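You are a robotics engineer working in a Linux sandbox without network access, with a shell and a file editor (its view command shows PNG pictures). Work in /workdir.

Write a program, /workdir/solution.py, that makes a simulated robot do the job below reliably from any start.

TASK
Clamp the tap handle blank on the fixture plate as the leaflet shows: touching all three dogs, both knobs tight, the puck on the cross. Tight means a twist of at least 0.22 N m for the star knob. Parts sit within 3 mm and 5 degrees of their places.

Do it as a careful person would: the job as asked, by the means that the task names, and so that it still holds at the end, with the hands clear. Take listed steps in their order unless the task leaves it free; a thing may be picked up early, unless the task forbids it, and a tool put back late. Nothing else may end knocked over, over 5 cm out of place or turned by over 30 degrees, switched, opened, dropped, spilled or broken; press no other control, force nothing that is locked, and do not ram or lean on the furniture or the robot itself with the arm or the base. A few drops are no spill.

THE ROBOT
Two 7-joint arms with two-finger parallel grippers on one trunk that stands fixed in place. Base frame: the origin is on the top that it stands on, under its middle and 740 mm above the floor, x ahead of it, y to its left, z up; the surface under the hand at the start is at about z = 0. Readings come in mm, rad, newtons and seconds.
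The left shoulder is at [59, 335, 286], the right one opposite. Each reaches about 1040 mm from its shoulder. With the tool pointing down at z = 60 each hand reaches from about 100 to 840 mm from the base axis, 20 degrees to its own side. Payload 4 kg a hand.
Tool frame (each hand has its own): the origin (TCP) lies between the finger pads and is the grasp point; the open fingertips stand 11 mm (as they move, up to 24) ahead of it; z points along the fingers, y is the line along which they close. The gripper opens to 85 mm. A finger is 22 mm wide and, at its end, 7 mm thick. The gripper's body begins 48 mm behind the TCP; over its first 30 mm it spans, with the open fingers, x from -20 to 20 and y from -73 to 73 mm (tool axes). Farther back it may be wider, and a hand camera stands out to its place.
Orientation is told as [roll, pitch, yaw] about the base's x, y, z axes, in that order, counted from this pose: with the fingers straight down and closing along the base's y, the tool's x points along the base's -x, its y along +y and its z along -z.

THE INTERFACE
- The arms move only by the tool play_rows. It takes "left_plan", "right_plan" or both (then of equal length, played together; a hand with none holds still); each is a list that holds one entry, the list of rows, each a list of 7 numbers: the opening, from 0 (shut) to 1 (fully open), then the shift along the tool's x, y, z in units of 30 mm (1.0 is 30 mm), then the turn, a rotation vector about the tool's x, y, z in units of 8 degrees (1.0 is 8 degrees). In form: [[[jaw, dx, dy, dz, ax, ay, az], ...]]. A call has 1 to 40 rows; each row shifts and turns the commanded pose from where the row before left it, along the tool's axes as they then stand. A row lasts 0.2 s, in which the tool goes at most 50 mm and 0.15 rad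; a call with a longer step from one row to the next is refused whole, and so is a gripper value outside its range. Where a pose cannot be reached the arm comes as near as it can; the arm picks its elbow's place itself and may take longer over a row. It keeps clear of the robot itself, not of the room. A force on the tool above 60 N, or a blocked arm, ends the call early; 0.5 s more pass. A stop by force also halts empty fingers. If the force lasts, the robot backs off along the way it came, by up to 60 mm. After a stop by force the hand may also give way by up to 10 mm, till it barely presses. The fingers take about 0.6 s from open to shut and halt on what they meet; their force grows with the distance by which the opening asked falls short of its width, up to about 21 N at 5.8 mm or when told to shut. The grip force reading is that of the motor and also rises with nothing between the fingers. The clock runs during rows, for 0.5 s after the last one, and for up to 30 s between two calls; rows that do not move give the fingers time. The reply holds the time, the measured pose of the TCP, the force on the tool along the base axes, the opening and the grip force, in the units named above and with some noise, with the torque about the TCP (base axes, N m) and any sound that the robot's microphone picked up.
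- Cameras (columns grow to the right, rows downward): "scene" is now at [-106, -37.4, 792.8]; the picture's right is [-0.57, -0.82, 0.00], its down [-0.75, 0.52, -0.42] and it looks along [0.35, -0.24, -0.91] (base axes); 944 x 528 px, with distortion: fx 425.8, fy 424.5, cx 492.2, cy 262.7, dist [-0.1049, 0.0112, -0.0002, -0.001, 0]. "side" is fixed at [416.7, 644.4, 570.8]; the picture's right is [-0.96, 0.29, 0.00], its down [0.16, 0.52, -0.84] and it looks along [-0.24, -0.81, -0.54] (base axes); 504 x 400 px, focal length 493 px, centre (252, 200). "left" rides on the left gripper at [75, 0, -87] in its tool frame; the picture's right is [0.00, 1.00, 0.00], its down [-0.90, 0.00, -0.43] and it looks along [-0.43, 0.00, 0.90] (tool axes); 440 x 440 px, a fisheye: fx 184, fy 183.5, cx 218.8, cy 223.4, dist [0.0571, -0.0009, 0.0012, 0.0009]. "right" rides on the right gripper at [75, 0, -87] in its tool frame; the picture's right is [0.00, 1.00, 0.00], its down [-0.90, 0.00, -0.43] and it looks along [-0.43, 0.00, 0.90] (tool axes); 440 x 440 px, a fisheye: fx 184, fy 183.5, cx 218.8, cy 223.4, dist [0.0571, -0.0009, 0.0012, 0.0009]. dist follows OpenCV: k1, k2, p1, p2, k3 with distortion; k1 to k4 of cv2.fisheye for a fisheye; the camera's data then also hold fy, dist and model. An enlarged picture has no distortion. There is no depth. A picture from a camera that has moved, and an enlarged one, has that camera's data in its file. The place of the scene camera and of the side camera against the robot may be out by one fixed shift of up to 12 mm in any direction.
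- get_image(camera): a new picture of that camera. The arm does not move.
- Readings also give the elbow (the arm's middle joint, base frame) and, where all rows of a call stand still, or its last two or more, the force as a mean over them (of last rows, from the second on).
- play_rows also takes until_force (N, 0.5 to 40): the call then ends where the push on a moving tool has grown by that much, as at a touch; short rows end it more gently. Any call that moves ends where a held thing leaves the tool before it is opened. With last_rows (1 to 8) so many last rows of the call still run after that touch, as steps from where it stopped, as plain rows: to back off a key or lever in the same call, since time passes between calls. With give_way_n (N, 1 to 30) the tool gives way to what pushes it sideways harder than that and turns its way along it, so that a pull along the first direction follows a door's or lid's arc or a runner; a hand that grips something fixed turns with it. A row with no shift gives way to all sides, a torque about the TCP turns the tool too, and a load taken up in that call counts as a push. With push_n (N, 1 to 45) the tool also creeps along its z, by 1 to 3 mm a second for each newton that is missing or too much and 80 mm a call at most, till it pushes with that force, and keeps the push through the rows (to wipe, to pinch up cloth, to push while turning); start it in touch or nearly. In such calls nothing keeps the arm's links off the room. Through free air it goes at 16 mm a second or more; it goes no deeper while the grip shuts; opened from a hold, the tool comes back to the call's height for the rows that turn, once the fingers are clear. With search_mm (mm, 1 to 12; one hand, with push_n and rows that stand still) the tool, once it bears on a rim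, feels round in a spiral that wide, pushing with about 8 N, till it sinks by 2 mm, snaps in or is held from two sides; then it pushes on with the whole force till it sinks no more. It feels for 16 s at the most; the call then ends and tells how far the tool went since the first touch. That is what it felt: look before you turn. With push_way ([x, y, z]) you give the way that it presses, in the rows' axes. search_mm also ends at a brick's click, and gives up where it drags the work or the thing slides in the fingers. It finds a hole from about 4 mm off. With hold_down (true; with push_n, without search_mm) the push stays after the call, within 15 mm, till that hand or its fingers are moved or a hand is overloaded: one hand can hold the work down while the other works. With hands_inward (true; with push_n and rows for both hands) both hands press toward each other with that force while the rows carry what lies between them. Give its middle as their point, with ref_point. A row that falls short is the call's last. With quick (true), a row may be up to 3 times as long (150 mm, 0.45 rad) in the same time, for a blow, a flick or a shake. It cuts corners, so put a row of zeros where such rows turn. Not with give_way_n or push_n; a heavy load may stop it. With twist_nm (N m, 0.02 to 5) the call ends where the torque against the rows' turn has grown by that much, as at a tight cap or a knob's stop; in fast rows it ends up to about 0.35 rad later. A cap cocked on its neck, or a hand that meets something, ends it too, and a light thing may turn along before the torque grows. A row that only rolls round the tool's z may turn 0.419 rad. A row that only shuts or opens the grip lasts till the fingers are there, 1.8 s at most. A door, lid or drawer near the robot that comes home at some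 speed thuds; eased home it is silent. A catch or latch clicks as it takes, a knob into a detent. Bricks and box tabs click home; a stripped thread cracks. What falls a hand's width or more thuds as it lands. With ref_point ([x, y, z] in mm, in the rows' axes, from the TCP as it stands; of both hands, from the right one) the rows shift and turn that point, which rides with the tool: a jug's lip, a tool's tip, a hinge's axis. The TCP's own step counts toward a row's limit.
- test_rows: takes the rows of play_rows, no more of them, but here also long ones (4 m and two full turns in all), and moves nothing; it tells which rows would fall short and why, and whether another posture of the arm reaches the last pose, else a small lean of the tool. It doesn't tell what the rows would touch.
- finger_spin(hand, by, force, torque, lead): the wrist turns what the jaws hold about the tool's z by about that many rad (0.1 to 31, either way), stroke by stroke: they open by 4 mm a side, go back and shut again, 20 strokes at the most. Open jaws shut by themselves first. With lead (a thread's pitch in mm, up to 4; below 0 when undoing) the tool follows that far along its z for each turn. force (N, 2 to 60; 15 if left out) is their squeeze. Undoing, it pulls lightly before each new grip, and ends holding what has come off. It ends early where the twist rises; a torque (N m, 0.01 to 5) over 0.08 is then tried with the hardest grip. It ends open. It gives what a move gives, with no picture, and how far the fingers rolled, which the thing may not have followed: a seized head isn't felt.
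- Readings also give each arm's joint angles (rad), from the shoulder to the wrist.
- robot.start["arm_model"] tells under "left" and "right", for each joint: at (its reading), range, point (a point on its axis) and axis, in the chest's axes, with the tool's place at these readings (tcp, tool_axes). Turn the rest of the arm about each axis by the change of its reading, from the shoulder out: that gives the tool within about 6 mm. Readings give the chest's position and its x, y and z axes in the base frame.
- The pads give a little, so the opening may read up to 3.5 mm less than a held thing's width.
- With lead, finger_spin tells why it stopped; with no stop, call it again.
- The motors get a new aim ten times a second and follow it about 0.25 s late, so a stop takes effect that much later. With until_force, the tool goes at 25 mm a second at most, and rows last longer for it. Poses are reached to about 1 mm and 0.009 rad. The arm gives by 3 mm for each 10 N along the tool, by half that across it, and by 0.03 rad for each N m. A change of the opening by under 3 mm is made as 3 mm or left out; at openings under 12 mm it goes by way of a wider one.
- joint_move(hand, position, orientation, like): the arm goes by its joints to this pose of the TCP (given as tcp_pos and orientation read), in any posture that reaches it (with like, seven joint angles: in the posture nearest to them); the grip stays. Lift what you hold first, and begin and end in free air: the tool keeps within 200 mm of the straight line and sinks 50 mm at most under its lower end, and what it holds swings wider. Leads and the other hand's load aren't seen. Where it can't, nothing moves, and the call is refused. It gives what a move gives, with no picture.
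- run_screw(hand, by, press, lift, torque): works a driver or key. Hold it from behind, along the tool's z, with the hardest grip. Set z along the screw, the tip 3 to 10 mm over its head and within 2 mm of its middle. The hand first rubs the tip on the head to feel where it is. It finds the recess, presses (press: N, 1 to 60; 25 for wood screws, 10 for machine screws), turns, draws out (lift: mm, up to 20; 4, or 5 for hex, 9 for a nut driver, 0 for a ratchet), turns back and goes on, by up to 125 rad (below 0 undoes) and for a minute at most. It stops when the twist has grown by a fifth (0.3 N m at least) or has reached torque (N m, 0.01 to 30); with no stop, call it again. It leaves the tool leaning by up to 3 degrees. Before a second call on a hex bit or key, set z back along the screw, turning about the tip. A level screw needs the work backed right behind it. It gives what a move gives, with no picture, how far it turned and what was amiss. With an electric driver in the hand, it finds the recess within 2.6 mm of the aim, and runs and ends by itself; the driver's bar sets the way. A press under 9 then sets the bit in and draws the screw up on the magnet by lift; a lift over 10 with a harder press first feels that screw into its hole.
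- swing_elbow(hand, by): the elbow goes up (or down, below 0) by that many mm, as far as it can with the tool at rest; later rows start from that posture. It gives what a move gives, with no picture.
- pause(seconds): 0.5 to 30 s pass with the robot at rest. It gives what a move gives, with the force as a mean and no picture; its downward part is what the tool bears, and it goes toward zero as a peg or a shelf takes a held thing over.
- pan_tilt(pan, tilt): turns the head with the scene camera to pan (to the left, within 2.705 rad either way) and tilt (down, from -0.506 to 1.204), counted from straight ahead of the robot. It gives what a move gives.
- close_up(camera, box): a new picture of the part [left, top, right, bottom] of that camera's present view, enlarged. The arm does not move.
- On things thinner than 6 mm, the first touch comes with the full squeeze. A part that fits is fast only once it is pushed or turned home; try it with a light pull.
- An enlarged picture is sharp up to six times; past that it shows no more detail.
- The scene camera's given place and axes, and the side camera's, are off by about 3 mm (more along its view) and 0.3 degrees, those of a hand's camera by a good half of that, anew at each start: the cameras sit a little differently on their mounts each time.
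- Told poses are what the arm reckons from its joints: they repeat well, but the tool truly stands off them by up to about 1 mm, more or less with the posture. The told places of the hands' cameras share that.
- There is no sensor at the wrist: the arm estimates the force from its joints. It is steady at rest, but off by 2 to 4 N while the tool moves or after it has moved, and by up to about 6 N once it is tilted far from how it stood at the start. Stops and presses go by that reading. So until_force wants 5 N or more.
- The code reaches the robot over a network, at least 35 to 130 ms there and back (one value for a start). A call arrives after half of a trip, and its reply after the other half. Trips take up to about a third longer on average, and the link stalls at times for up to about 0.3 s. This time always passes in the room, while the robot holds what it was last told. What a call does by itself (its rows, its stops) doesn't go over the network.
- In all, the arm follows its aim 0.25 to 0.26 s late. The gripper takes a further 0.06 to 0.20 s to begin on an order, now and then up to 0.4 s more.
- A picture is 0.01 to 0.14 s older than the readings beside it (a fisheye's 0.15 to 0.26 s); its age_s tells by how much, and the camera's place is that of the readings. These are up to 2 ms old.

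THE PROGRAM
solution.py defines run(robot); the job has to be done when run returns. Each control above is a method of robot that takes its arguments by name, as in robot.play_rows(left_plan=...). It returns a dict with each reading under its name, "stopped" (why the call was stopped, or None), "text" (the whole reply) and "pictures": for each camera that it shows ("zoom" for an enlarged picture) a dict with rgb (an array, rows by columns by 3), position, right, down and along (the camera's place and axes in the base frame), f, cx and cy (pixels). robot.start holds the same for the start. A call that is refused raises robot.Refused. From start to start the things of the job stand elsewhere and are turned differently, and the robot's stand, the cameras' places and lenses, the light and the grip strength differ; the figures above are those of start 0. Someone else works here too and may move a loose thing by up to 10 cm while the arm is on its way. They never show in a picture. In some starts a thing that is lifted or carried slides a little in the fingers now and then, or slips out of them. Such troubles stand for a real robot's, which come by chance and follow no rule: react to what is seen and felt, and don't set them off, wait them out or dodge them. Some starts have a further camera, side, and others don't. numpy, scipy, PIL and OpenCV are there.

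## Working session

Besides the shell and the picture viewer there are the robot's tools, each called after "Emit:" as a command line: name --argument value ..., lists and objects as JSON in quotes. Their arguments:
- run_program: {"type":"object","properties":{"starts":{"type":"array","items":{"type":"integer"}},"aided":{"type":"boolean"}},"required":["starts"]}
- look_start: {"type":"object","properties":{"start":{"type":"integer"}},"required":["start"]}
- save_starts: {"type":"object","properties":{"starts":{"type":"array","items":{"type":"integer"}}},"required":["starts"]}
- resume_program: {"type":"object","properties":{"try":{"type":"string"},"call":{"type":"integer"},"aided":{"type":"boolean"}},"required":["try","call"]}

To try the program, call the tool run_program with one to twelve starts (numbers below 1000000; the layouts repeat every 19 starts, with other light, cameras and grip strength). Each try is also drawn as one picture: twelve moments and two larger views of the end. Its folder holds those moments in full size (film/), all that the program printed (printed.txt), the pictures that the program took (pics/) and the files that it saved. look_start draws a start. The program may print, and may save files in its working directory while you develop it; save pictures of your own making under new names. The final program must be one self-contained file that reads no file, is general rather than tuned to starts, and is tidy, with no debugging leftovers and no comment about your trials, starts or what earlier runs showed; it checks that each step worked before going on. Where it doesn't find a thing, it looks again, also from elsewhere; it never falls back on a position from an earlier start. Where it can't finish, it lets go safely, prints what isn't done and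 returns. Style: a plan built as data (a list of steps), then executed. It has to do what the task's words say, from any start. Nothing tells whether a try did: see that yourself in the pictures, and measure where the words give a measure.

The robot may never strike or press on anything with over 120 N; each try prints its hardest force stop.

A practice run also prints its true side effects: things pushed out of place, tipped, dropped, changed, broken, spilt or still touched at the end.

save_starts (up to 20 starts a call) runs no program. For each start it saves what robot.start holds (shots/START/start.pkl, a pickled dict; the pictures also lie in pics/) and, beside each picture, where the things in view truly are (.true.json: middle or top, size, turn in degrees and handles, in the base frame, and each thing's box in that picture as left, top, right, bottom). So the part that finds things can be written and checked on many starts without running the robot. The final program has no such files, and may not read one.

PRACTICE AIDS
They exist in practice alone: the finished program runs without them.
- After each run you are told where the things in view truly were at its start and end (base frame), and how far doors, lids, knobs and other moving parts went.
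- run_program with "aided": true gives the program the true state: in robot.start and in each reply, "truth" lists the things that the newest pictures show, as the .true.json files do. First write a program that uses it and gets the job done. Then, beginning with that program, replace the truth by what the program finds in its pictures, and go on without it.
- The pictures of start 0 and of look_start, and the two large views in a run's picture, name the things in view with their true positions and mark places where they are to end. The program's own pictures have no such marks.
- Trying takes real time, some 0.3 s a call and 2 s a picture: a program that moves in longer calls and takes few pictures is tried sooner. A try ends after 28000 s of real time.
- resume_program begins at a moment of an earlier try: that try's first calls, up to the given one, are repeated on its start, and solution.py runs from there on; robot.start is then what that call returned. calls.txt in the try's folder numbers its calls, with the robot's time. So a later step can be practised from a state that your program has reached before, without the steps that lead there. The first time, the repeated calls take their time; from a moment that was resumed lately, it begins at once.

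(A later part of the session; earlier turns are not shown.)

Emit:
run_program --starts '[267,269,270,271,272,273,274,275,276,284]' --aided false

```text
start 267: the program ran to its end; ended at 1142 s after 707 calls; force stops 0; side effects: none; picture: runs/071_start267/film.png
truly, at the start (base frame, mm): fixture plate middle [220.0, -100.0, 35.0], turned -90.0 degrees; brass stop dog middle [207.0, 187.0, 30.0], turned -170.0 degrees; brass stop dog middle [319.0, 103.0, 18.0], turned -36.0 degrees; brass stop dog middle [133.0, 220.0, 30.0], turned 78.0 degrees; fiberboard spoil strip middle [291.0, -547.0, 26.0], turned 1.0 degrees; walnut tap handle blank middle [290.0, -460.0, 34.0], turned 1.0 degrees; touch-off puck middle [282.0, 100.0, 14.0], turned -95.0 degrees; heel post middle [170.0, 323.0, 15.0], turned 39.0 degrees; clamp bar middle [230.0, -382.0, 28.0], turned -89.0 degrees; heel post middle [295.0, 229.0, 23.0], turned -94.0 degrees; clamp bar middle [350.0, -381.0, 28.0], turned -89.0 degrees; star knob middle [346.0, 173.0, 24.0], turned 70.0 degrees; star knob middle [279.0, 173.0, 24.0], turned -151.0 degrees; fixture leaflet middle [511.0, -91.0, 133.0], turned -86.0 degrees; green t-shirt middle [498.0, 678.0, 48.0], its own corners (two of the hem, then the upper outer ends) [[592.0, 686.0, 7.0], [487.0, 658.0, 6.0], [579.0, 807.0, 16.0], [567.0, 618.0, 5.0]], the middle of its top edge [388.0, 710.0, 9.0], 12% lying open; shirt tub middle [490.0, 700.0, 43.0], turned -90.0 degrees
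truly, at the end (base frame, mm): fixture plate middle [221.0, -100.0, 35.0], turned -90.0 degrees; brass stop dog middle [246.0, 35.0, 22.0], turned -165.0 degrees; brass stop dog middle [291.0, -55.0, 22.0], turned -22.0 degrees; brass stop dog middle [291.0, -190.0, 22.0], turned 79.0 degrees; fiberboard spoil strip middle [255.0, -98.0, 22.0], turned 90.0 degrees; walnut tap handle blank middle [255.0, -98.0, 38.0], turned 90.0 degrees; touch-off puck middle [254.0, -97.0, 58.0], turned -92.0 degrees; heel post middle [155.0, -190.0, 27.0], turned -35.0 degrees; clamp bar middle [196.0, -189.0, 56.0], turned -89.0 degrees; heel post middle [156.0, -10.0, 27.0], turned 110.0 degrees; clamp bar middle [197.0, -9.0, 56.0], turned -89.0 degrees; star knob middle [201.0, -190.0, 73.0], turned 22.0 degrees; star knob middle [201.0, -10.0, 73.0], turned -96.0 degrees; blue towel middle [122.0, -697.0, 24.0], its own corners [[117.0, -642.0, 1.0], [-6.0, -675.0, 15.0], [116.0, -745.0, 48.0], [248.0, -610.0, 1.0]], 22% lying open; folded green t-shirt middle [94.0, 716.0, 29.0], turned -89.0 degrees; folded green t-shirt middle [111.0, 721.0, 9.0], turned -91.0 degrees
The blank is clamped.

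start 269: the program ran to its end; ended at 908 s after 617 calls; force stops 0; side effects: none; picture: runs/071_start269/film.png
truly, at the start (base frame, mm): fixture plate middle [270.0, -150.0, 35.0], turned -90.0 degrees; brass stop dog middle [235.0, 293.0, 8.0], turned 180.0 degrees; brass stop dog middle [413.0, 150.0, 18.0], turned 43.0 degrees; brass stop dog middle [245.0, 154.0, 30.0], turned -118.0 degrees; fiberboard spoil strip middle [306.0, -556.0, 26.0], turned -2.0 degrees; walnut tap handle blank middle [309.0, -469.0, 34.0], turned -2.0 degrees; touch-off puck middle [332.0, 40.0, 15.0], turned -7.0 degrees; heel post middle [193.0, 258.0, 23.0], turned 80.0 degrees; clamp bar middle [251.0, -390.0, 28.0], turned -92.0 degrees; heel post middle [279.0, 52.0, 35.0], turned 165.0 degrees; clamp bar middle [371.0, -393.0, 28.0], turned -92.0 degrees; star knob middle [426.0, 208.0, 14.0], turned 49.0 degrees; star knob middle [164.0, 97.0, 12.0], turned 40.0 degrees; fixture leaflet middle [570.0, -167.0, 133.0], turned -89.0 degrees; pin board middle [290.0, 150.0, 14.0], turned -90.0 degrees; stock board middle [308.0, -471.0, 11.0], turned -92.0 degrees
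truly, at the end (base frame, mm): fixture plate middle [270.0, -150.0, 35.0], turned -90.0 degrees; brass stop dog middle [340.0, -240.0, 22.0], turned 44.0 degrees; brass stop dog middle [340.0, -105.0, 22.0], turned 9.0 degrees; brass stop dog middle [294.0, -15.0, 22.0], turned -75.0 degrees; fiberboard spoil strip middle [305.0, -148.0, 22.0], turned 90.0 degrees; walnut tap handle blank middle [305.0, -148.0, 38.0], turned 90.0 degrees; touch-off puck middle [227.0, -174.0, 26.0], turned -23.0 degrees; heel post middle [205.0, -240.0, 27.0], turned 147.0 degrees; clamp bar middle [246.0, -241.0, 56.0], turned -90.0 degrees; heel post middle [205.0, -60.0, 27.0], turned 166.0 degrees; clamp bar middle [246.0, -61.0, 56.0], turned -90.0 degrees; star knob middle [250.0, -60.0, 80.0], turned 170.0 degrees; star knob middle [245.0, -34.0, 30.0], turned -61.0 degrees; folded green t-shirt middle [143.0, 666.0, 29.0], turned -89.0 degrees; folded green t-shirt middle [160.0, 671.0, 9.0], turned -91.0 degrees; blue towel middle [172.0, -747.0, 24.0], its own corners [[168.0, -692.0, 1.0], [44.0, -725.0, 15.0], [167.0, -795.0, 48.0], [299.0, -660.0, 1.0]], 22% lying open
Trouble with "put the dog at (90, 70)": the dog slipped out of the fingers
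Trouble with "put the post at (90, -65)": the post slipped out of the fingers
Trouble with "put the post at (90, -65)": something has moved at the puck
Trouble with "put the post at (90, -65)": something has moved at the post
Trouble with "put the knob at (-90, -20)": the knob slipped out of the fingers
Trouble with "put the knob at (90, -20)": there is no way to take the knob
Trouble with "put the knob at (90, -20)": there is no way to take the knob
Trouble with "put the knob at (90, -20)": there is no way to take the knob
Trouble with "put the knob at (90, -20)": there is no way to take the knob
Trouble with "put the knob at (90, -20)": there is no way to take the knob
Trouble with "put the knob at (90, -20)": there is no way to take the knob
Trouble with "put the knob at (90, -20)": there is no way to take the knob
Trouble with "put the knob at (90, -20)": there is no way to take the knob
Trouble with "put the knob at (90, -20)": there is no way to take the knob
Trouble with "put the knob at (90, -20)": there is no way to take the knob
Trouble with "put the knob at (90, -20)": there is no way to take the knob
Trouble with "put the knob at (90, -20)": there is no way to take the knob
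Not done: put the knob at (90, -20); snug the blank at (-2.4, 34.9); square the bar at (-90, -20); square the bar at (90, -20); tighten the knob at (-90, -20); tighten the knob at (90, -20); verify the blank at (-2.4, 34.9); put the puck at (-2.4, 34.9); check the plate at (0, 0)

start 270: the program ran to its end; ended at 1289 s after 836 calls; force stops 0; side effects: none; picture: runs/071_start270/film.png
truly, at the start (base frame, mm): fixture plate middle [270.0, -150.0, 35.0], turned -90.0 degrees; brass stop dog middle [413.0, 222.0, 18.0], turned -102.0 degrees; brass stop dog middle [332.0, 171.0, 30.0], turned -69.0 degrees; brass stop dog middle [366.0, 61.0, 30.0], turned -9.0 degrees; fiberboard spoil strip middle [310.0, -539.0, 26.0], turned 1.0 degrees; walnut tap handle blank middle [308.0, -452.0, 34.0], turned 1.0 degrees; touch-off puck middle [245.0, 193.0, 20.0], turned 67.0 degrees; heel post middle [167.0, 201.0, 23.0], turned 128.0 degrees; clamp bar middle [247.0, -375.0, 28.0], turned -89.0 degrees; heel post middle [427.0, 176.0, 14.0], turned -74.0 degrees; clamp bar middle [367.0, -373.0, 28.0], turned -89.0 degrees; star knob middle [194.0, 261.0, 12.0], turned -75.0 degrees; star knob middle [277.0, 59.0, 24.0], turned -34.0 degrees; fixture leaflet middle [568.0, -98.0, 133.0], turned -88.0 degrees; pin board middle [290.0, 150.0, 14.0], turned -90.0 degrees; stock board middle [308.0, -454.0, 11.0], turned -89.0 degrees
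truly, at the end (base frame, mm): fixture plate middle [271.0, -150.0, 35.0], turned -90.0 degrees; brass stop dog middle [341.0, -240.0, 22.0], turned 165.0 degrees; brass stop dog middle [341.0, -105.0, 22.0], turned -93.0 degrees; brass stop dog middle [296.0, -14.0, 22.0], turned 45.0 degrees; fiberboard spoil strip middle [306.0, -147.0, 22.0], turned 90.0 degrees; walnut tap handle blank middle [306.0, -147.0, 38.0], turned 90.0 degrees; touch-off puck middle [307.0, -148.0, 58.0], turned -177.0 degrees; heel post middle [206.0, -60.0, 27.0], turned 150.0 degrees; clamp bar middle [247.0, -59.0, 56.0], turned -89.0 degrees; heel post middle [206.0, -240.0, 27.0], turned -84.0 degrees; clamp bar middle [247.0, -239.0, 56.0], turned -90.0 degrees; star knob middle [251.0, -60.0, 73.0], turned -156.0 degrees; star knob middle [251.0, -240.0, 73.0], turned -47.0 degrees; folded green t-shirt middle [144.0, 666.0, 29.0], turned -89.0 degrees; folded green t-shirt middle [161.0, 671.0, 9.0], turned -91.0 degrees; blue towel middle [172.0, -747.0, 24.0], its own corners [[167.0, -692.0, 1.0], [44.0, -725.0, 15.0], [166.0, -795.0, 48.0], [298.0, -660.0, 1.0]], 22% lying open
The blank is clamped.

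start 271: the program ran to its end; ended at 1515 s after 1001 calls; force stops 0; side effects: none; picture: runs/071_start271/film.png
truly, at the start (base frame, mm): fixture plate middle [270.0, -150.0, 35.0], turned -90.0 degrees; brass stop dog middle [262.0, 41.0, 18.0], turned -121.0 degrees; brass stop dog middle [220.0, 258.0, 18.0], turned 22.0 degrees; brass stop dog middle [405.0, 9.0, 8.0], turned 1.0 degrees; fiberboard spoil strip middle [293.0, -557.0, 26.0], turned 0.0 degrees; walnut tap handle blank middle [292.0, -470.0, 34.0], turned 0.0 degrees; touch-off puck middle [314.0, 64.0, 20.0], turned 33.0 degrees; heel post middle [271.0, 262.0, 15.0], turned 178.0 degrees; clamp bar middle [232.0, -392.0, 28.0], turned -90.0 degrees; heel post middle [404.0, 103.0, 35.0], turned 166.0 degrees; clamp bar middle [352.0, -391.0, 28.0], turned -90.0 degrees; star knob middle [373.0, 228.0, 24.0], turned 27.0 degrees; star knob middle [386.0, 157.0, 24.0], turned -86.0 degrees; fixture leaflet middle [570.0, -277.0, 133.0], turned -93.0 degrees; pin board middle [290.0, 150.0, 14.0], turned -90.0 degrees; stock board middle [292.0, -472.0, 11.0], turned -90.0 degrees
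truly, at the end (base frame, mm): fixture plate middle [270.0, -149.0, 35.0], turned -90.0 degrees; brass stop dog middle [295.0, -14.0, 22.0], turned -135.0 degrees; brass stop dog middle [341.0, -105.0, 22.0], turned -15.0 degrees; brass stop dog middle [340.0, -240.0, 22.0], turned -11.0 degrees; fiberboard spoil strip middle [305.0, -147.0, 22.0], turned 90.0 degrees; walnut tap handle blank middle [305.0, -147.0, 38.0], turned 90.0 degrees; touch-off puck middle [305.0, -147.0, 58.0], turned 35.0 degrees; heel post middle [205.0, -239.0, 27.0], turned -144.0 degrees; clamp bar middle [246.0, -239.0, 56.0], turned -88.0 degrees; heel post middle [205.0, -59.0, 27.0], turned 66.0 degrees; clamp bar middle [247.0, -59.0, 56.0], turned -89.0 degrees; star knob middle [250.0, -239.0, 73.0], turned -42.0 degrees; star knob middle [250.0, -59.0, 73.0], turned -104.0 degrees; folded green t-shirt middle [143.0, 666.0, 29.0], turned -89.0 degrees; blue towel middle [172.0, -747.0, 24.0], its own corners [[168.0, -692.0, 1.0], [44.0, -725.0, 15.0], [167.0, -795.0, 48.0], [299.0, -660.0, 1.0]], 22% lying open; folded green t-shirt middle [160.0, 671.0, 9.0], turned -91.0 degrees
Trouble with "put the strip at (-2.4, 34.9)": the strip slipped out of the fingers
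Trouble with "put the blank at (-2.4, 34.9)": the blank slipped out of the fingers
The blank is clamped.

start 272: the program ran to its end; ended at 1579 s after 1084 calls; force stops 0; side effects: none; picture: runs/071_start272/film.png
truly, at the start (base frame, mm): fixture plate middle [232.0, -144.0, 35.0], turned -83.0 degrees; brass stop dog middle [308.0, 258.0, 18.0], turned 156.0 degrees; brass stop dog middle [246.0, 191.0, 30.0], turned 11.0 degrees; brass stop dog middle [340.0, 53.0, 30.0], turned -25.0 degrees; fiberboard spoil strip middle [298.0, -567.0, 26.0], turned -4.0 degrees; walnut tap handle blank middle [304.0, -481.0, 34.0], turned -4.0 degrees; touch-off puck middle [290.0, 102.0, 20.0], turned 100.0 degrees; heel post middle [415.0, 44.0, 23.0], turned 45.0 degrees; clamp bar middle [249.0, -399.0, 28.0], turned -94.0 degrees; heel post middle [193.0, 52.0, 35.0], turned 7.0 degrees; clamp bar middle [369.0, -407.0, 28.0], turned -94.0 degrees; star knob middle [389.0, 216.0, 24.0], turned 72.0 degrees; star knob middle [401.0, 114.0, 24.0], turned -97.0 degrees; fixture leaflet middle [572.0, -186.0, 133.0], turned -89.0 degrees; pin board middle [290.0, 150.0, 14.0], turned -90.0 degrees; stock board middle [304.0, -483.0, 11.0], turned -94.0 degrees
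truly, at the end (base frame, mm): fixture plate middle [232.0, -144.0, 35.0], turned -83.0 degrees; brass stop dog middle [312.0, -225.0, 22.0], turned -154.0 degrees; brass stop dog middle [241.0, -7.0, 22.0], turned 41.0 degrees; brass stop dog middle [296.0, -92.0, 22.0], turned -40.0 degrees; fiberboard spoil strip middle [265.0, -138.0, 22.0], turned 97.0 degrees; walnut tap handle blank middle [265.0, -138.0, 38.0], turned 97.0 degrees; touch-off puck middle [266.0, -137.0, 58.0], turned 104.0 degrees; heel post middle [157.0, -62.0, 27.0], turned 17.0 degrees; clamp bar middle [218.0, -235.0, 56.0], turned -82.0 degrees; heel post middle [178.0, -241.0, 27.0], turned 80.0 degrees; clamp bar middle [197.0, -57.0, 56.0], turned -82.0 degrees; star knob middle [202.0, -57.0, 73.0], turned 38.0 degrees; star knob middle [222.0, -236.0, 73.0], turned 143.0 degrees; folded green t-shirt middle [144.0, 666.0, 29.0], turned -89.0 degrees; blue towel middle [172.0, -747.0, 24.0], its own corners [[167.0, -692.0, 1.0], [44.0, -725.0, 15.0], [166.0, -795.0, 48.0], [298.0, -660.0, 1.0]], 22% lying open; folded green t-shirt middle [161.0, 671.0, 9.0], turned -91.0 degrees
Trouble with "tighten the knob at (-90, -20)": the fingers closed to 42 mm, not on the knob
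Trouble with "tighten the knob at (-90, -20)": something has moved at the knob
Trouble with "tighten the knob at (90, -20)": the fingers closed to 42 mm, not on the knob
The blank is clamped.

start 273: the program ran to its end; ended at 1596 s after 987 calls; force stops 0; side effects: none; picture: runs/071_start273/film.png
truly, at the start (base frame, mm): fixture plate middle [220.0, -200.0, 35.0], turned -90.0 degrees; brass stop dog middle [123.0, 94.0, 18.0], turned 117.0 degrees; brass stop dog middle [177.0, 3.0, 18.0], turned 103.0 degrees; brass stop dog middle [358.0, 167.0, 30.0], turned 85.0 degrees; fiberboard spoil strip middle [249.0, -618.0, 26.0], turned 6.0 degrees; walnut tap handle blank middle [241.0, -532.0, 34.0], turned 6.0 degrees; touch-off puck middle [214.0, 65.0, 20.0], turned 107.0 degrees; heel post middle [156.0, 221.0, 15.0], turned 33.0 degrees; clamp bar middle [173.0, -460.0, 28.0], turned -84.0 degrees; heel post middle [353.0, -65.0, 11.0], turned 174.0 degrees; clamp bar middle [293.0, -448.0, 28.0], turned -84.0 degrees; star knob middle [300.0, 170.0, 24.0], turned -121.0 degrees; star knob middle [300.0, 31.0, 24.0], turned 109.0 degrees; fixture leaflet middle [486.0, -123.0, 133.0], turned -90.0 degrees; pin board middle [244.0, 108.0, 14.0], turned -91.0 degrees; stock board middle [241.0, -534.0, 11.0], turned -84.0 degrees
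truly, at the end (base frame, mm): fixture plate middle [220.0, -200.0, 35.0], turned -90.0 degrees; brass stop dog middle [291.0, -290.0, 22.0], turned 135.0 degrees; brass stop dog middle [291.0, -154.0, 22.0], turned 65.0 degrees; brass stop dog middle [245.0, -64.0, 22.0], turned 104.0 degrees; fiberboard spoil strip middle [255.0, -197.0, 22.0], turned 90.0 degrees; walnut tap handle blank middle [255.0, -197.0, 38.0], turned 90.0 degrees; touch-off puck middle [255.0, -196.0, 58.0], turned 92.0 degrees; heel post middle [155.0, -290.0, 27.0], turned 47.0 degrees; clamp bar middle [195.0, -289.0, 56.0], turned -89.0 degrees; heel post middle [155.0, -110.0, 27.0], turned 130.0 degrees; clamp bar middle [197.0, -109.0, 56.0], turned -90.0 degrees; star knob middle [200.0, -290.0, 73.0], turned 10.0 degrees; star knob middle [200.0, -110.0, 73.0], turned 86.0 degrees; folded green t-shirt middle [93.0, 616.0, 29.0], turned -89.0 degrees; stock board middle [241.0, -534.0, 11.0], turned -84.0 degrees; folded green t-shirt middle [110.0, 621.0, 9.0], turned -91.0 degrees
Trouble with "put the knob at (90, -20)": the knob slipped out of the fingers
The blank is clamped.

start 274: the program ran to its end; ended at 1419 s after 991 calls; force stops 0; side effects: none; picture: runs/071_start274/film.png
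truly, at the start (base frame, mm): fixture plate middle [232.0, -108.0, 35.0], turned 176.0 degrees; brass stop dog middle [268.0, 141.0, 18.0], turned 80.0 degrees; brass stop dog middle [160.0, 214.0, 13.0], turned -78.0 degrees; brass stop dog middle [169.0, 346.0, 18.0], turned -98.0 degrees; fiberboard spoil strip middle [293.0, -456.0, 26.0], turned -1.0 degrees; walnut tap handle blank middle [294.0, -369.0, 34.0], turned -1.0 degrees; touch-off puck middle [364.0, 359.0, 15.0], turned 80.0 degrees; heel post middle [242.0, 272.0, 31.0], turned 20.0 degrees; clamp bar middle [235.0, -290.0, 28.0], turned -91.0 degrees; heel post middle [197.0, 139.0, 15.0], turned 39.0 degrees; clamp bar middle [355.0, -292.0, 28.0], turned -91.0 degrees; star knob middle [360.0, 300.0, 24.0], turned 90.0 degrees; star knob middle [390.0, 169.0, 24.0], turned -85.0 degrees; green t-shirt middle [548.0, 728.0, 48.0], its own corners (two of the hem, then the upper outer ends) [[642.0, 736.0, 7.0], [537.0, 709.0, 6.0], [628.0, 857.0, 16.0], [617.0, 668.0, 5.0]], the middle of its top edge [437.0, 760.0, 9.0], 12% lying open; shirt tub middle [540.0, 750.0, 43.0], turned -90.0 degrees; fixture leaflet middle [569.0, 26.0, 133.0], turned -89.0 degrees
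truly, at the end (base frame, mm): fixture plate middle [232.0, -107.0, 35.0], turned 176.0 degrees; brass stop dog middle [365.0, -142.0, 22.0], turned 119.0 degrees; brass stop dog middle [137.0, -171.0, 22.0], turned -159.0 degrees; brass stop dog middle [271.0, -181.0, 22.0], turned -77.0 degrees; fiberboard spoil strip middle [232.0, -142.0, 22.0], turned -4.0 degrees; walnut tap handle blank middle [232.0, -142.0, 38.0], turned -4.0 degrees; touch-off puck middle [231.0, -142.0, 58.0], turned 153.0 degrees; heel post middle [326.0, -49.0, 27.0], turned 174.0 degrees; clamp bar middle [324.0, -90.0, 56.0], turned 176.0 degrees; heel post middle [147.0, -36.0, 27.0], turned -139.0 degrees; clamp bar middle [145.0, -76.0, 56.0], turned 177.0 degrees; star knob middle [323.0, -94.0, 73.0], turned 48.0 degrees; star knob middle [143.0, -81.0, 73.0], turned -129.0 degrees; blue towel middle [172.0, -647.0, 24.0], its own corners [[168.0, -592.0, 1.0], [44.0, -625.0, 15.0], [167.0, -695.0, 48.0], [299.0, -560.0, 1.0]], 22% lying open; folded green t-shirt middle [143.0, 766.0, 29.0], turned -89.0 degrees; folded green t-shirt middle [160.0, 771.0, 9.0], turned -91.0 degrees
Trouble with "put the post at (-90, -65)": no free way for the right hand
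The blank is clamped.

start 275: the program ran to its end; ended at 348 s after 246 calls; force stops 0; side effects: none; picture: runs/071_start275/film.png
truly, at the start (base frame, mm): fixture plate middle [266.0, -75.0, 35.0], turned -26.0 degrees; brass stop dog middle [246.0, 235.0, 30.0], turned -98.0 degrees; brass stop dog middle [263.0, 349.0, 30.0], turned 93.0 degrees; brass stop dog middle [312.0, 189.0, 30.0], turned -41.0 degrees; fiberboard spoil strip middle [325.0, -498.0, 26.0], turned 0.0 degrees; walnut tap handle blank middle [325.0, -411.0, 34.0], turned 0.0 degrees; touch-off puck middle [206.0, 357.0, 16.0], turned 81.0 degrees; heel post middle [317.0, 246.0, 35.0], turned -98.0 degrees; clamp bar middle [266.0, -333.0, 28.0], turned -90.0 degrees; heel post middle [244.0, 168.0, 35.0], turned 126.0 degrees; clamp bar middle [386.0, -334.0, 28.0], turned -90.0 degrees; star knob middle [367.0, 325.0, 24.0], turned -45.0 degrees; star knob middle [388.0, 225.0, 24.0], turned -75.0 degrees; fixture leaflet middle [560.0, -50.0, 133.0], turned -90.0 degrees; green t-shirt middle [548.0, 728.0, 48.0], its own corners (two of the hem, then the upper outer ends) [[642.0, 736.0, 7.0], [537.0, 708.0, 6.0], [629.0, 857.0, 16.0], [617.0, 668.0, 5.0]], the middle of its top edge [438.0, 760.0, 9.0], 12% lying open; shirt tub middle [540.0, 750.0, 43.0], turned -90.0 degrees
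truly, at the end (base frame, mm): fixture plate middle [266.0, -75.0, 35.0], turned -26.0 degrees; brass stop dog middle [377.0, -52.0, 22.0], turned -81.0 degrees; brass stop dog middle [256.0, 7.0, 22.0], turned 98.0 degrees; brass stop dog middle [156.0, 6.0, 22.0], turned -68.0 degrees; fiberboard spoil strip middle [280.0, -60.0, 22.0], turned -27.0 degrees; walnut tap handle blank middle [325.0, -411.0, 34.0], turned 0.0 degrees; touch-off puck middle [206.0, 357.0, 16.0], turned 81.0 degrees; heel post middle [317.0, 246.0, 35.0], turned -98.0 degrees; clamp bar middle [266.0, -333.0, 28.0], turned -90.0 degrees; heel post middle [244.0, 168.0, 35.0], turned 126.0 degrees; clamp bar middle [386.0, -334.0, 28.0], turned -90.0 degrees; star knob middle [367.0, 325.0, 24.0], turned -45.0 degrees; star knob middle [388.0, 225.0, 24.0], turned -75.0 degrees; blue towel middle [172.0, -647.0, 24.0], its own corners [[167.0, -592.0, 1.0], [44.0, -625.0, 15.0], [166.0, -695.0, 48.0], [298.0, -560.0, 1.0]], 22% lying open; folded green t-shirt middle [144.0, 766.0, 29.0], turned -89.0 degrees; folded green t-shirt middle [161.0, 771.0, 9.0], turned -91.0 degrees
Trouble with "put the strip at (-2.4, 34.9)": the strip slipped out of the fingers
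Trouble with "put the strip at (-2.4, 34.9)": something has moved at the strip
Trouble with "put the strip at (-2.4, 34.9)": something has moved at the strip
Trouble with "put the strip at (-2.4, 34.9)": something has moved at the strip
Trouble with "put the strip at (-2.4, 34.9)": something has moved at the strip
Trouble with "put the strip at (-2.4, 34.9)": something has moved at the strip
Trouble with "put the strip at (-2.4, 34.9)": something has moved at the strip
Trouble with "put the strip at (-2.4, 34.9)": something has moved at the strip
Trouble with "put the strip at (-2.4, 34.9)": something has moved at the strip
Trouble with "put the strip at (-2.4, 34.9)": something has moved at the strip
Trouble with "put the strip at (-2.4, 34.9)": something has moved at the strip
Trouble with "put the strip at (-2.4, 34.9)": something has moved at the strip
Not done: put the strip at (-2.4, 34.9); snug the strip at (-2.4, 34.9); put the blank at (-2.4, 34.9); snug the blank at (-2.4, 34.9); put the post at (-90, -65); put the post at (90, -65); put the bar at (-90, -20); put the bar at (90, -20); put the knob at (-90, -20); put the knob at (90, -20); snug the blank at (-2.4, 34.9); square the bar at (-90, -20); square the bar at (90, -20); tighten the knob at (-90, -20); tighten the knob at (90, -20); verify the blank at (-2.4, 34.9); put the puck at (-2.4, 34.9); check the plate at (0, 0)

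start 276: the program ran to its end; ended at 1074 s after 733 calls; force stops 0; side effects: none; picture: runs/071_start276/film.png
truly, at the start (base frame, mm): fixture plate middle [265.0, -97.0, 35.0], turned 170.0 degrees; brass stop dog middle [240.0, 176.0, 30.0], turned -84.0 degrees; brass stop dog middle [180.0, 62.0, 30.0], turned -179.0 degrees; brass stop dog middle [265.0, 112.0, 30.0], turned 128.0 degrees; fiberboard spoil strip middle [300.0, -542.0, 26.0], turned 2.0 degrees; walnut tap handle blank middle [297.0, -455.0, 34.0], turned 2.0 degrees; touch-off puck middle [346.0, 55.0, 20.0], turned -170.0 degrees; heel post middle [265.0, 26.0, 11.0], turned 71.0 degrees; clamp bar middle [236.0, -379.0, 28.0], turned -88.0 degrees; heel post middle [167.0, 101.0, 23.0], turned 19.0 degrees; clamp bar middle [355.0, -376.0, 28.0], turned -88.0 degrees; star knob middle [369.0, 219.0, 24.0], turned 76.0 degrees; star knob middle [384.0, 144.0, 24.0], turned 149.0 degrees; fixture leaflet middle [574.0, -94.0, 133.0], turned -92.0 degrees; pin board middle [290.0, 150.0, 14.0], turned -90.0 degrees
truly, at the end (base frame, mm): fixture plate middle [266.0, -99.0, 35.0], turned 169.0 degrees; brass stop dog middle [297.0, -176.0, 22.0], turned -105.0 degrees; brass stop dog middle [395.0, -148.0, 23.0], turned 91.0 degrees; brass stop dog middle [165.0, -151.0, 22.0], turned -134.0 degrees; fiberboard spoil strip middle [262.0, -133.0, 22.0], turned -10.0 degrees; walnut tap handle blank middle [263.0, -133.0, 38.0], turned -11.0 degrees; touch-off puck middle [263.0, -134.0, 58.0], turned 179.0 degrees; heel post middle [189.0, -18.0, 27.0], turned -95.0 degrees; clamp bar middle [183.0, -58.0, 56.0], turned 170.0 degrees; heel post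 middle [367.0, -52.0, 27.0], turned -36.0 degrees; clamp bar middle [359.0, -91.0, 56.0], turned 170.0 degrees; star knob middle [358.0, -96.0, 73.0], turned 41.0 degrees; star knob middle [181.0, -62.0, 73.0], turned 162.0 degrees; folded green t-shirt middle [144.0, 666.0, 29.0], turned -89.0 degrees; blue towel middle [172.0, -747.0, 24.0], its own corners [[167.0, -692.0, 1.0], [44.0, -725.0, 15.0], [166.0, -795.0, 48.0], [298.0, -660.0, 1.0]], 22% lying open; folded green t-shirt middle [161.0, 671.0, 9.0], turned -91.0 degrees
The blank is clamped.

start 284: the program ran to its end; ended at 1605 s after 1146 calls; force stops 0; side effects: none; picture: runs/071_start284/film.png
truly, at the start (base frame, mm): fixture plate middle [270.0, -100.0, 35.0], turned -90.0 degrees; brass stop dog middle [169.0, 242.0, 18.0], turned 7.0 degrees; brass stop dog middle [160.0, 174.0, 13.0], turned 102.0 degrees; brass stop dog middle [246.0, 192.0, 30.0], turned -72.0 degrees; fiberboard spoil strip middle [289.0, -502.0, 26.0], turned -1.0 degrees; walnut tap handle blank middle [291.0, -415.0, 34.0], turned -1.0 degrees; touch-off puck middle [278.0, 74.0, 14.0], turned -12.0 degrees; heel post middle [200.0, 296.0, 35.0], turned -66.0 degrees; clamp bar middle [232.0, -336.0, 28.0], turned -91.0 degrees; heel post middle [333.0, 121.0, 35.0], turned -147.0 degrees; clamp bar middle [352.0, -337.0, 28.0], turned -91.0 degrees; star knob middle [418.0, 115.0, 12.0], turned 66.0 degrees; star knob middle [321.0, 177.0, 24.0], turned -90.0 degrees; fixture leaflet middle [568.0, -43.0, 133.0], turned -88.0 degrees; pin board middle [290.0, 200.0, 14.0], turned -90.0 degrees; green t-shirt middle [548.0, 678.0, 48.0], its own corners (two of the hem, then the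 upper outer ends) [[642.0, 686.0, 7.0], [537.0, 658.0, 6.0], [629.0, 807.0, 16.0], [617.0, 618.0, 5.0]], the middle of its top edge [438.0, 710.0, 9.0], 12% lying open
truly, at the end (base frame, mm): fixture plate middle [270.0, -100.0, 35.0], turned -90.0 degrees; brass stop dog middle [341.0, -55.0, 22.0], turned 56.0 degrees; brass stop dog middle [341.0, -190.0, 22.0], turned 102.0 degrees; brass stop dog middle [296.0, 36.0, 22.0], turned -102.0 degrees; fiberboard spoil strip middle [305.0, -97.0, 22.0], turned 90.0 degrees; walnut tap handle blank middle [305.0, -97.0, 38.0], turned -90.0 degrees; touch-off puck middle [305.0, -97.0, 58.0], turned 13.0 degrees; heel post middle [205.0, -189.0, 27.0], turned 10.0 degrees; clamp bar middle [246.0, -189.0, 56.0], turned -88.0 degrees; heel post middle [206.0, -10.0, 27.0], turned -103.0 degrees; clamp bar middle [247.0, -9.0, 56.0], turned -90.0 degrees; star knob middle [250.0, -190.0, 73.0], turned 13.0 degrees; star knob middle [251.0, -10.0, 73.0], turned -91.0 degrees; blue towel middle [172.0, -697.0, 24.0], its own corners [[167.0, -642.0, 1.0], [44.0, -675.0, 15.0], [166.0, -745.0, 48.0], [298.0, -610.0, 1.0]], 22% lying open; folded green t-shirt middle [144.0, 716.0, 29.0], turned -89.0 degrees; folded green t-shirt middle [161.0, 721.0, 9.0], turned -91.0 degrees
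Trouble with "put the dog at (90, 70)": the dog slipped out of the fingers
Trouble with "put the strip at (-2.4, 34.9)": the right hand did not arrive (stopped in row 11 (right hand): the held thing left the tool; the commanded pose is now the measured one)
Trouble with "put the strip at (-2.4, 34.9)": the strip slipped out of the fingers
Trouble with "put the strip at (-2.4, 34.9)": the strip slipped out of the fingers
The blank is clamped.
```

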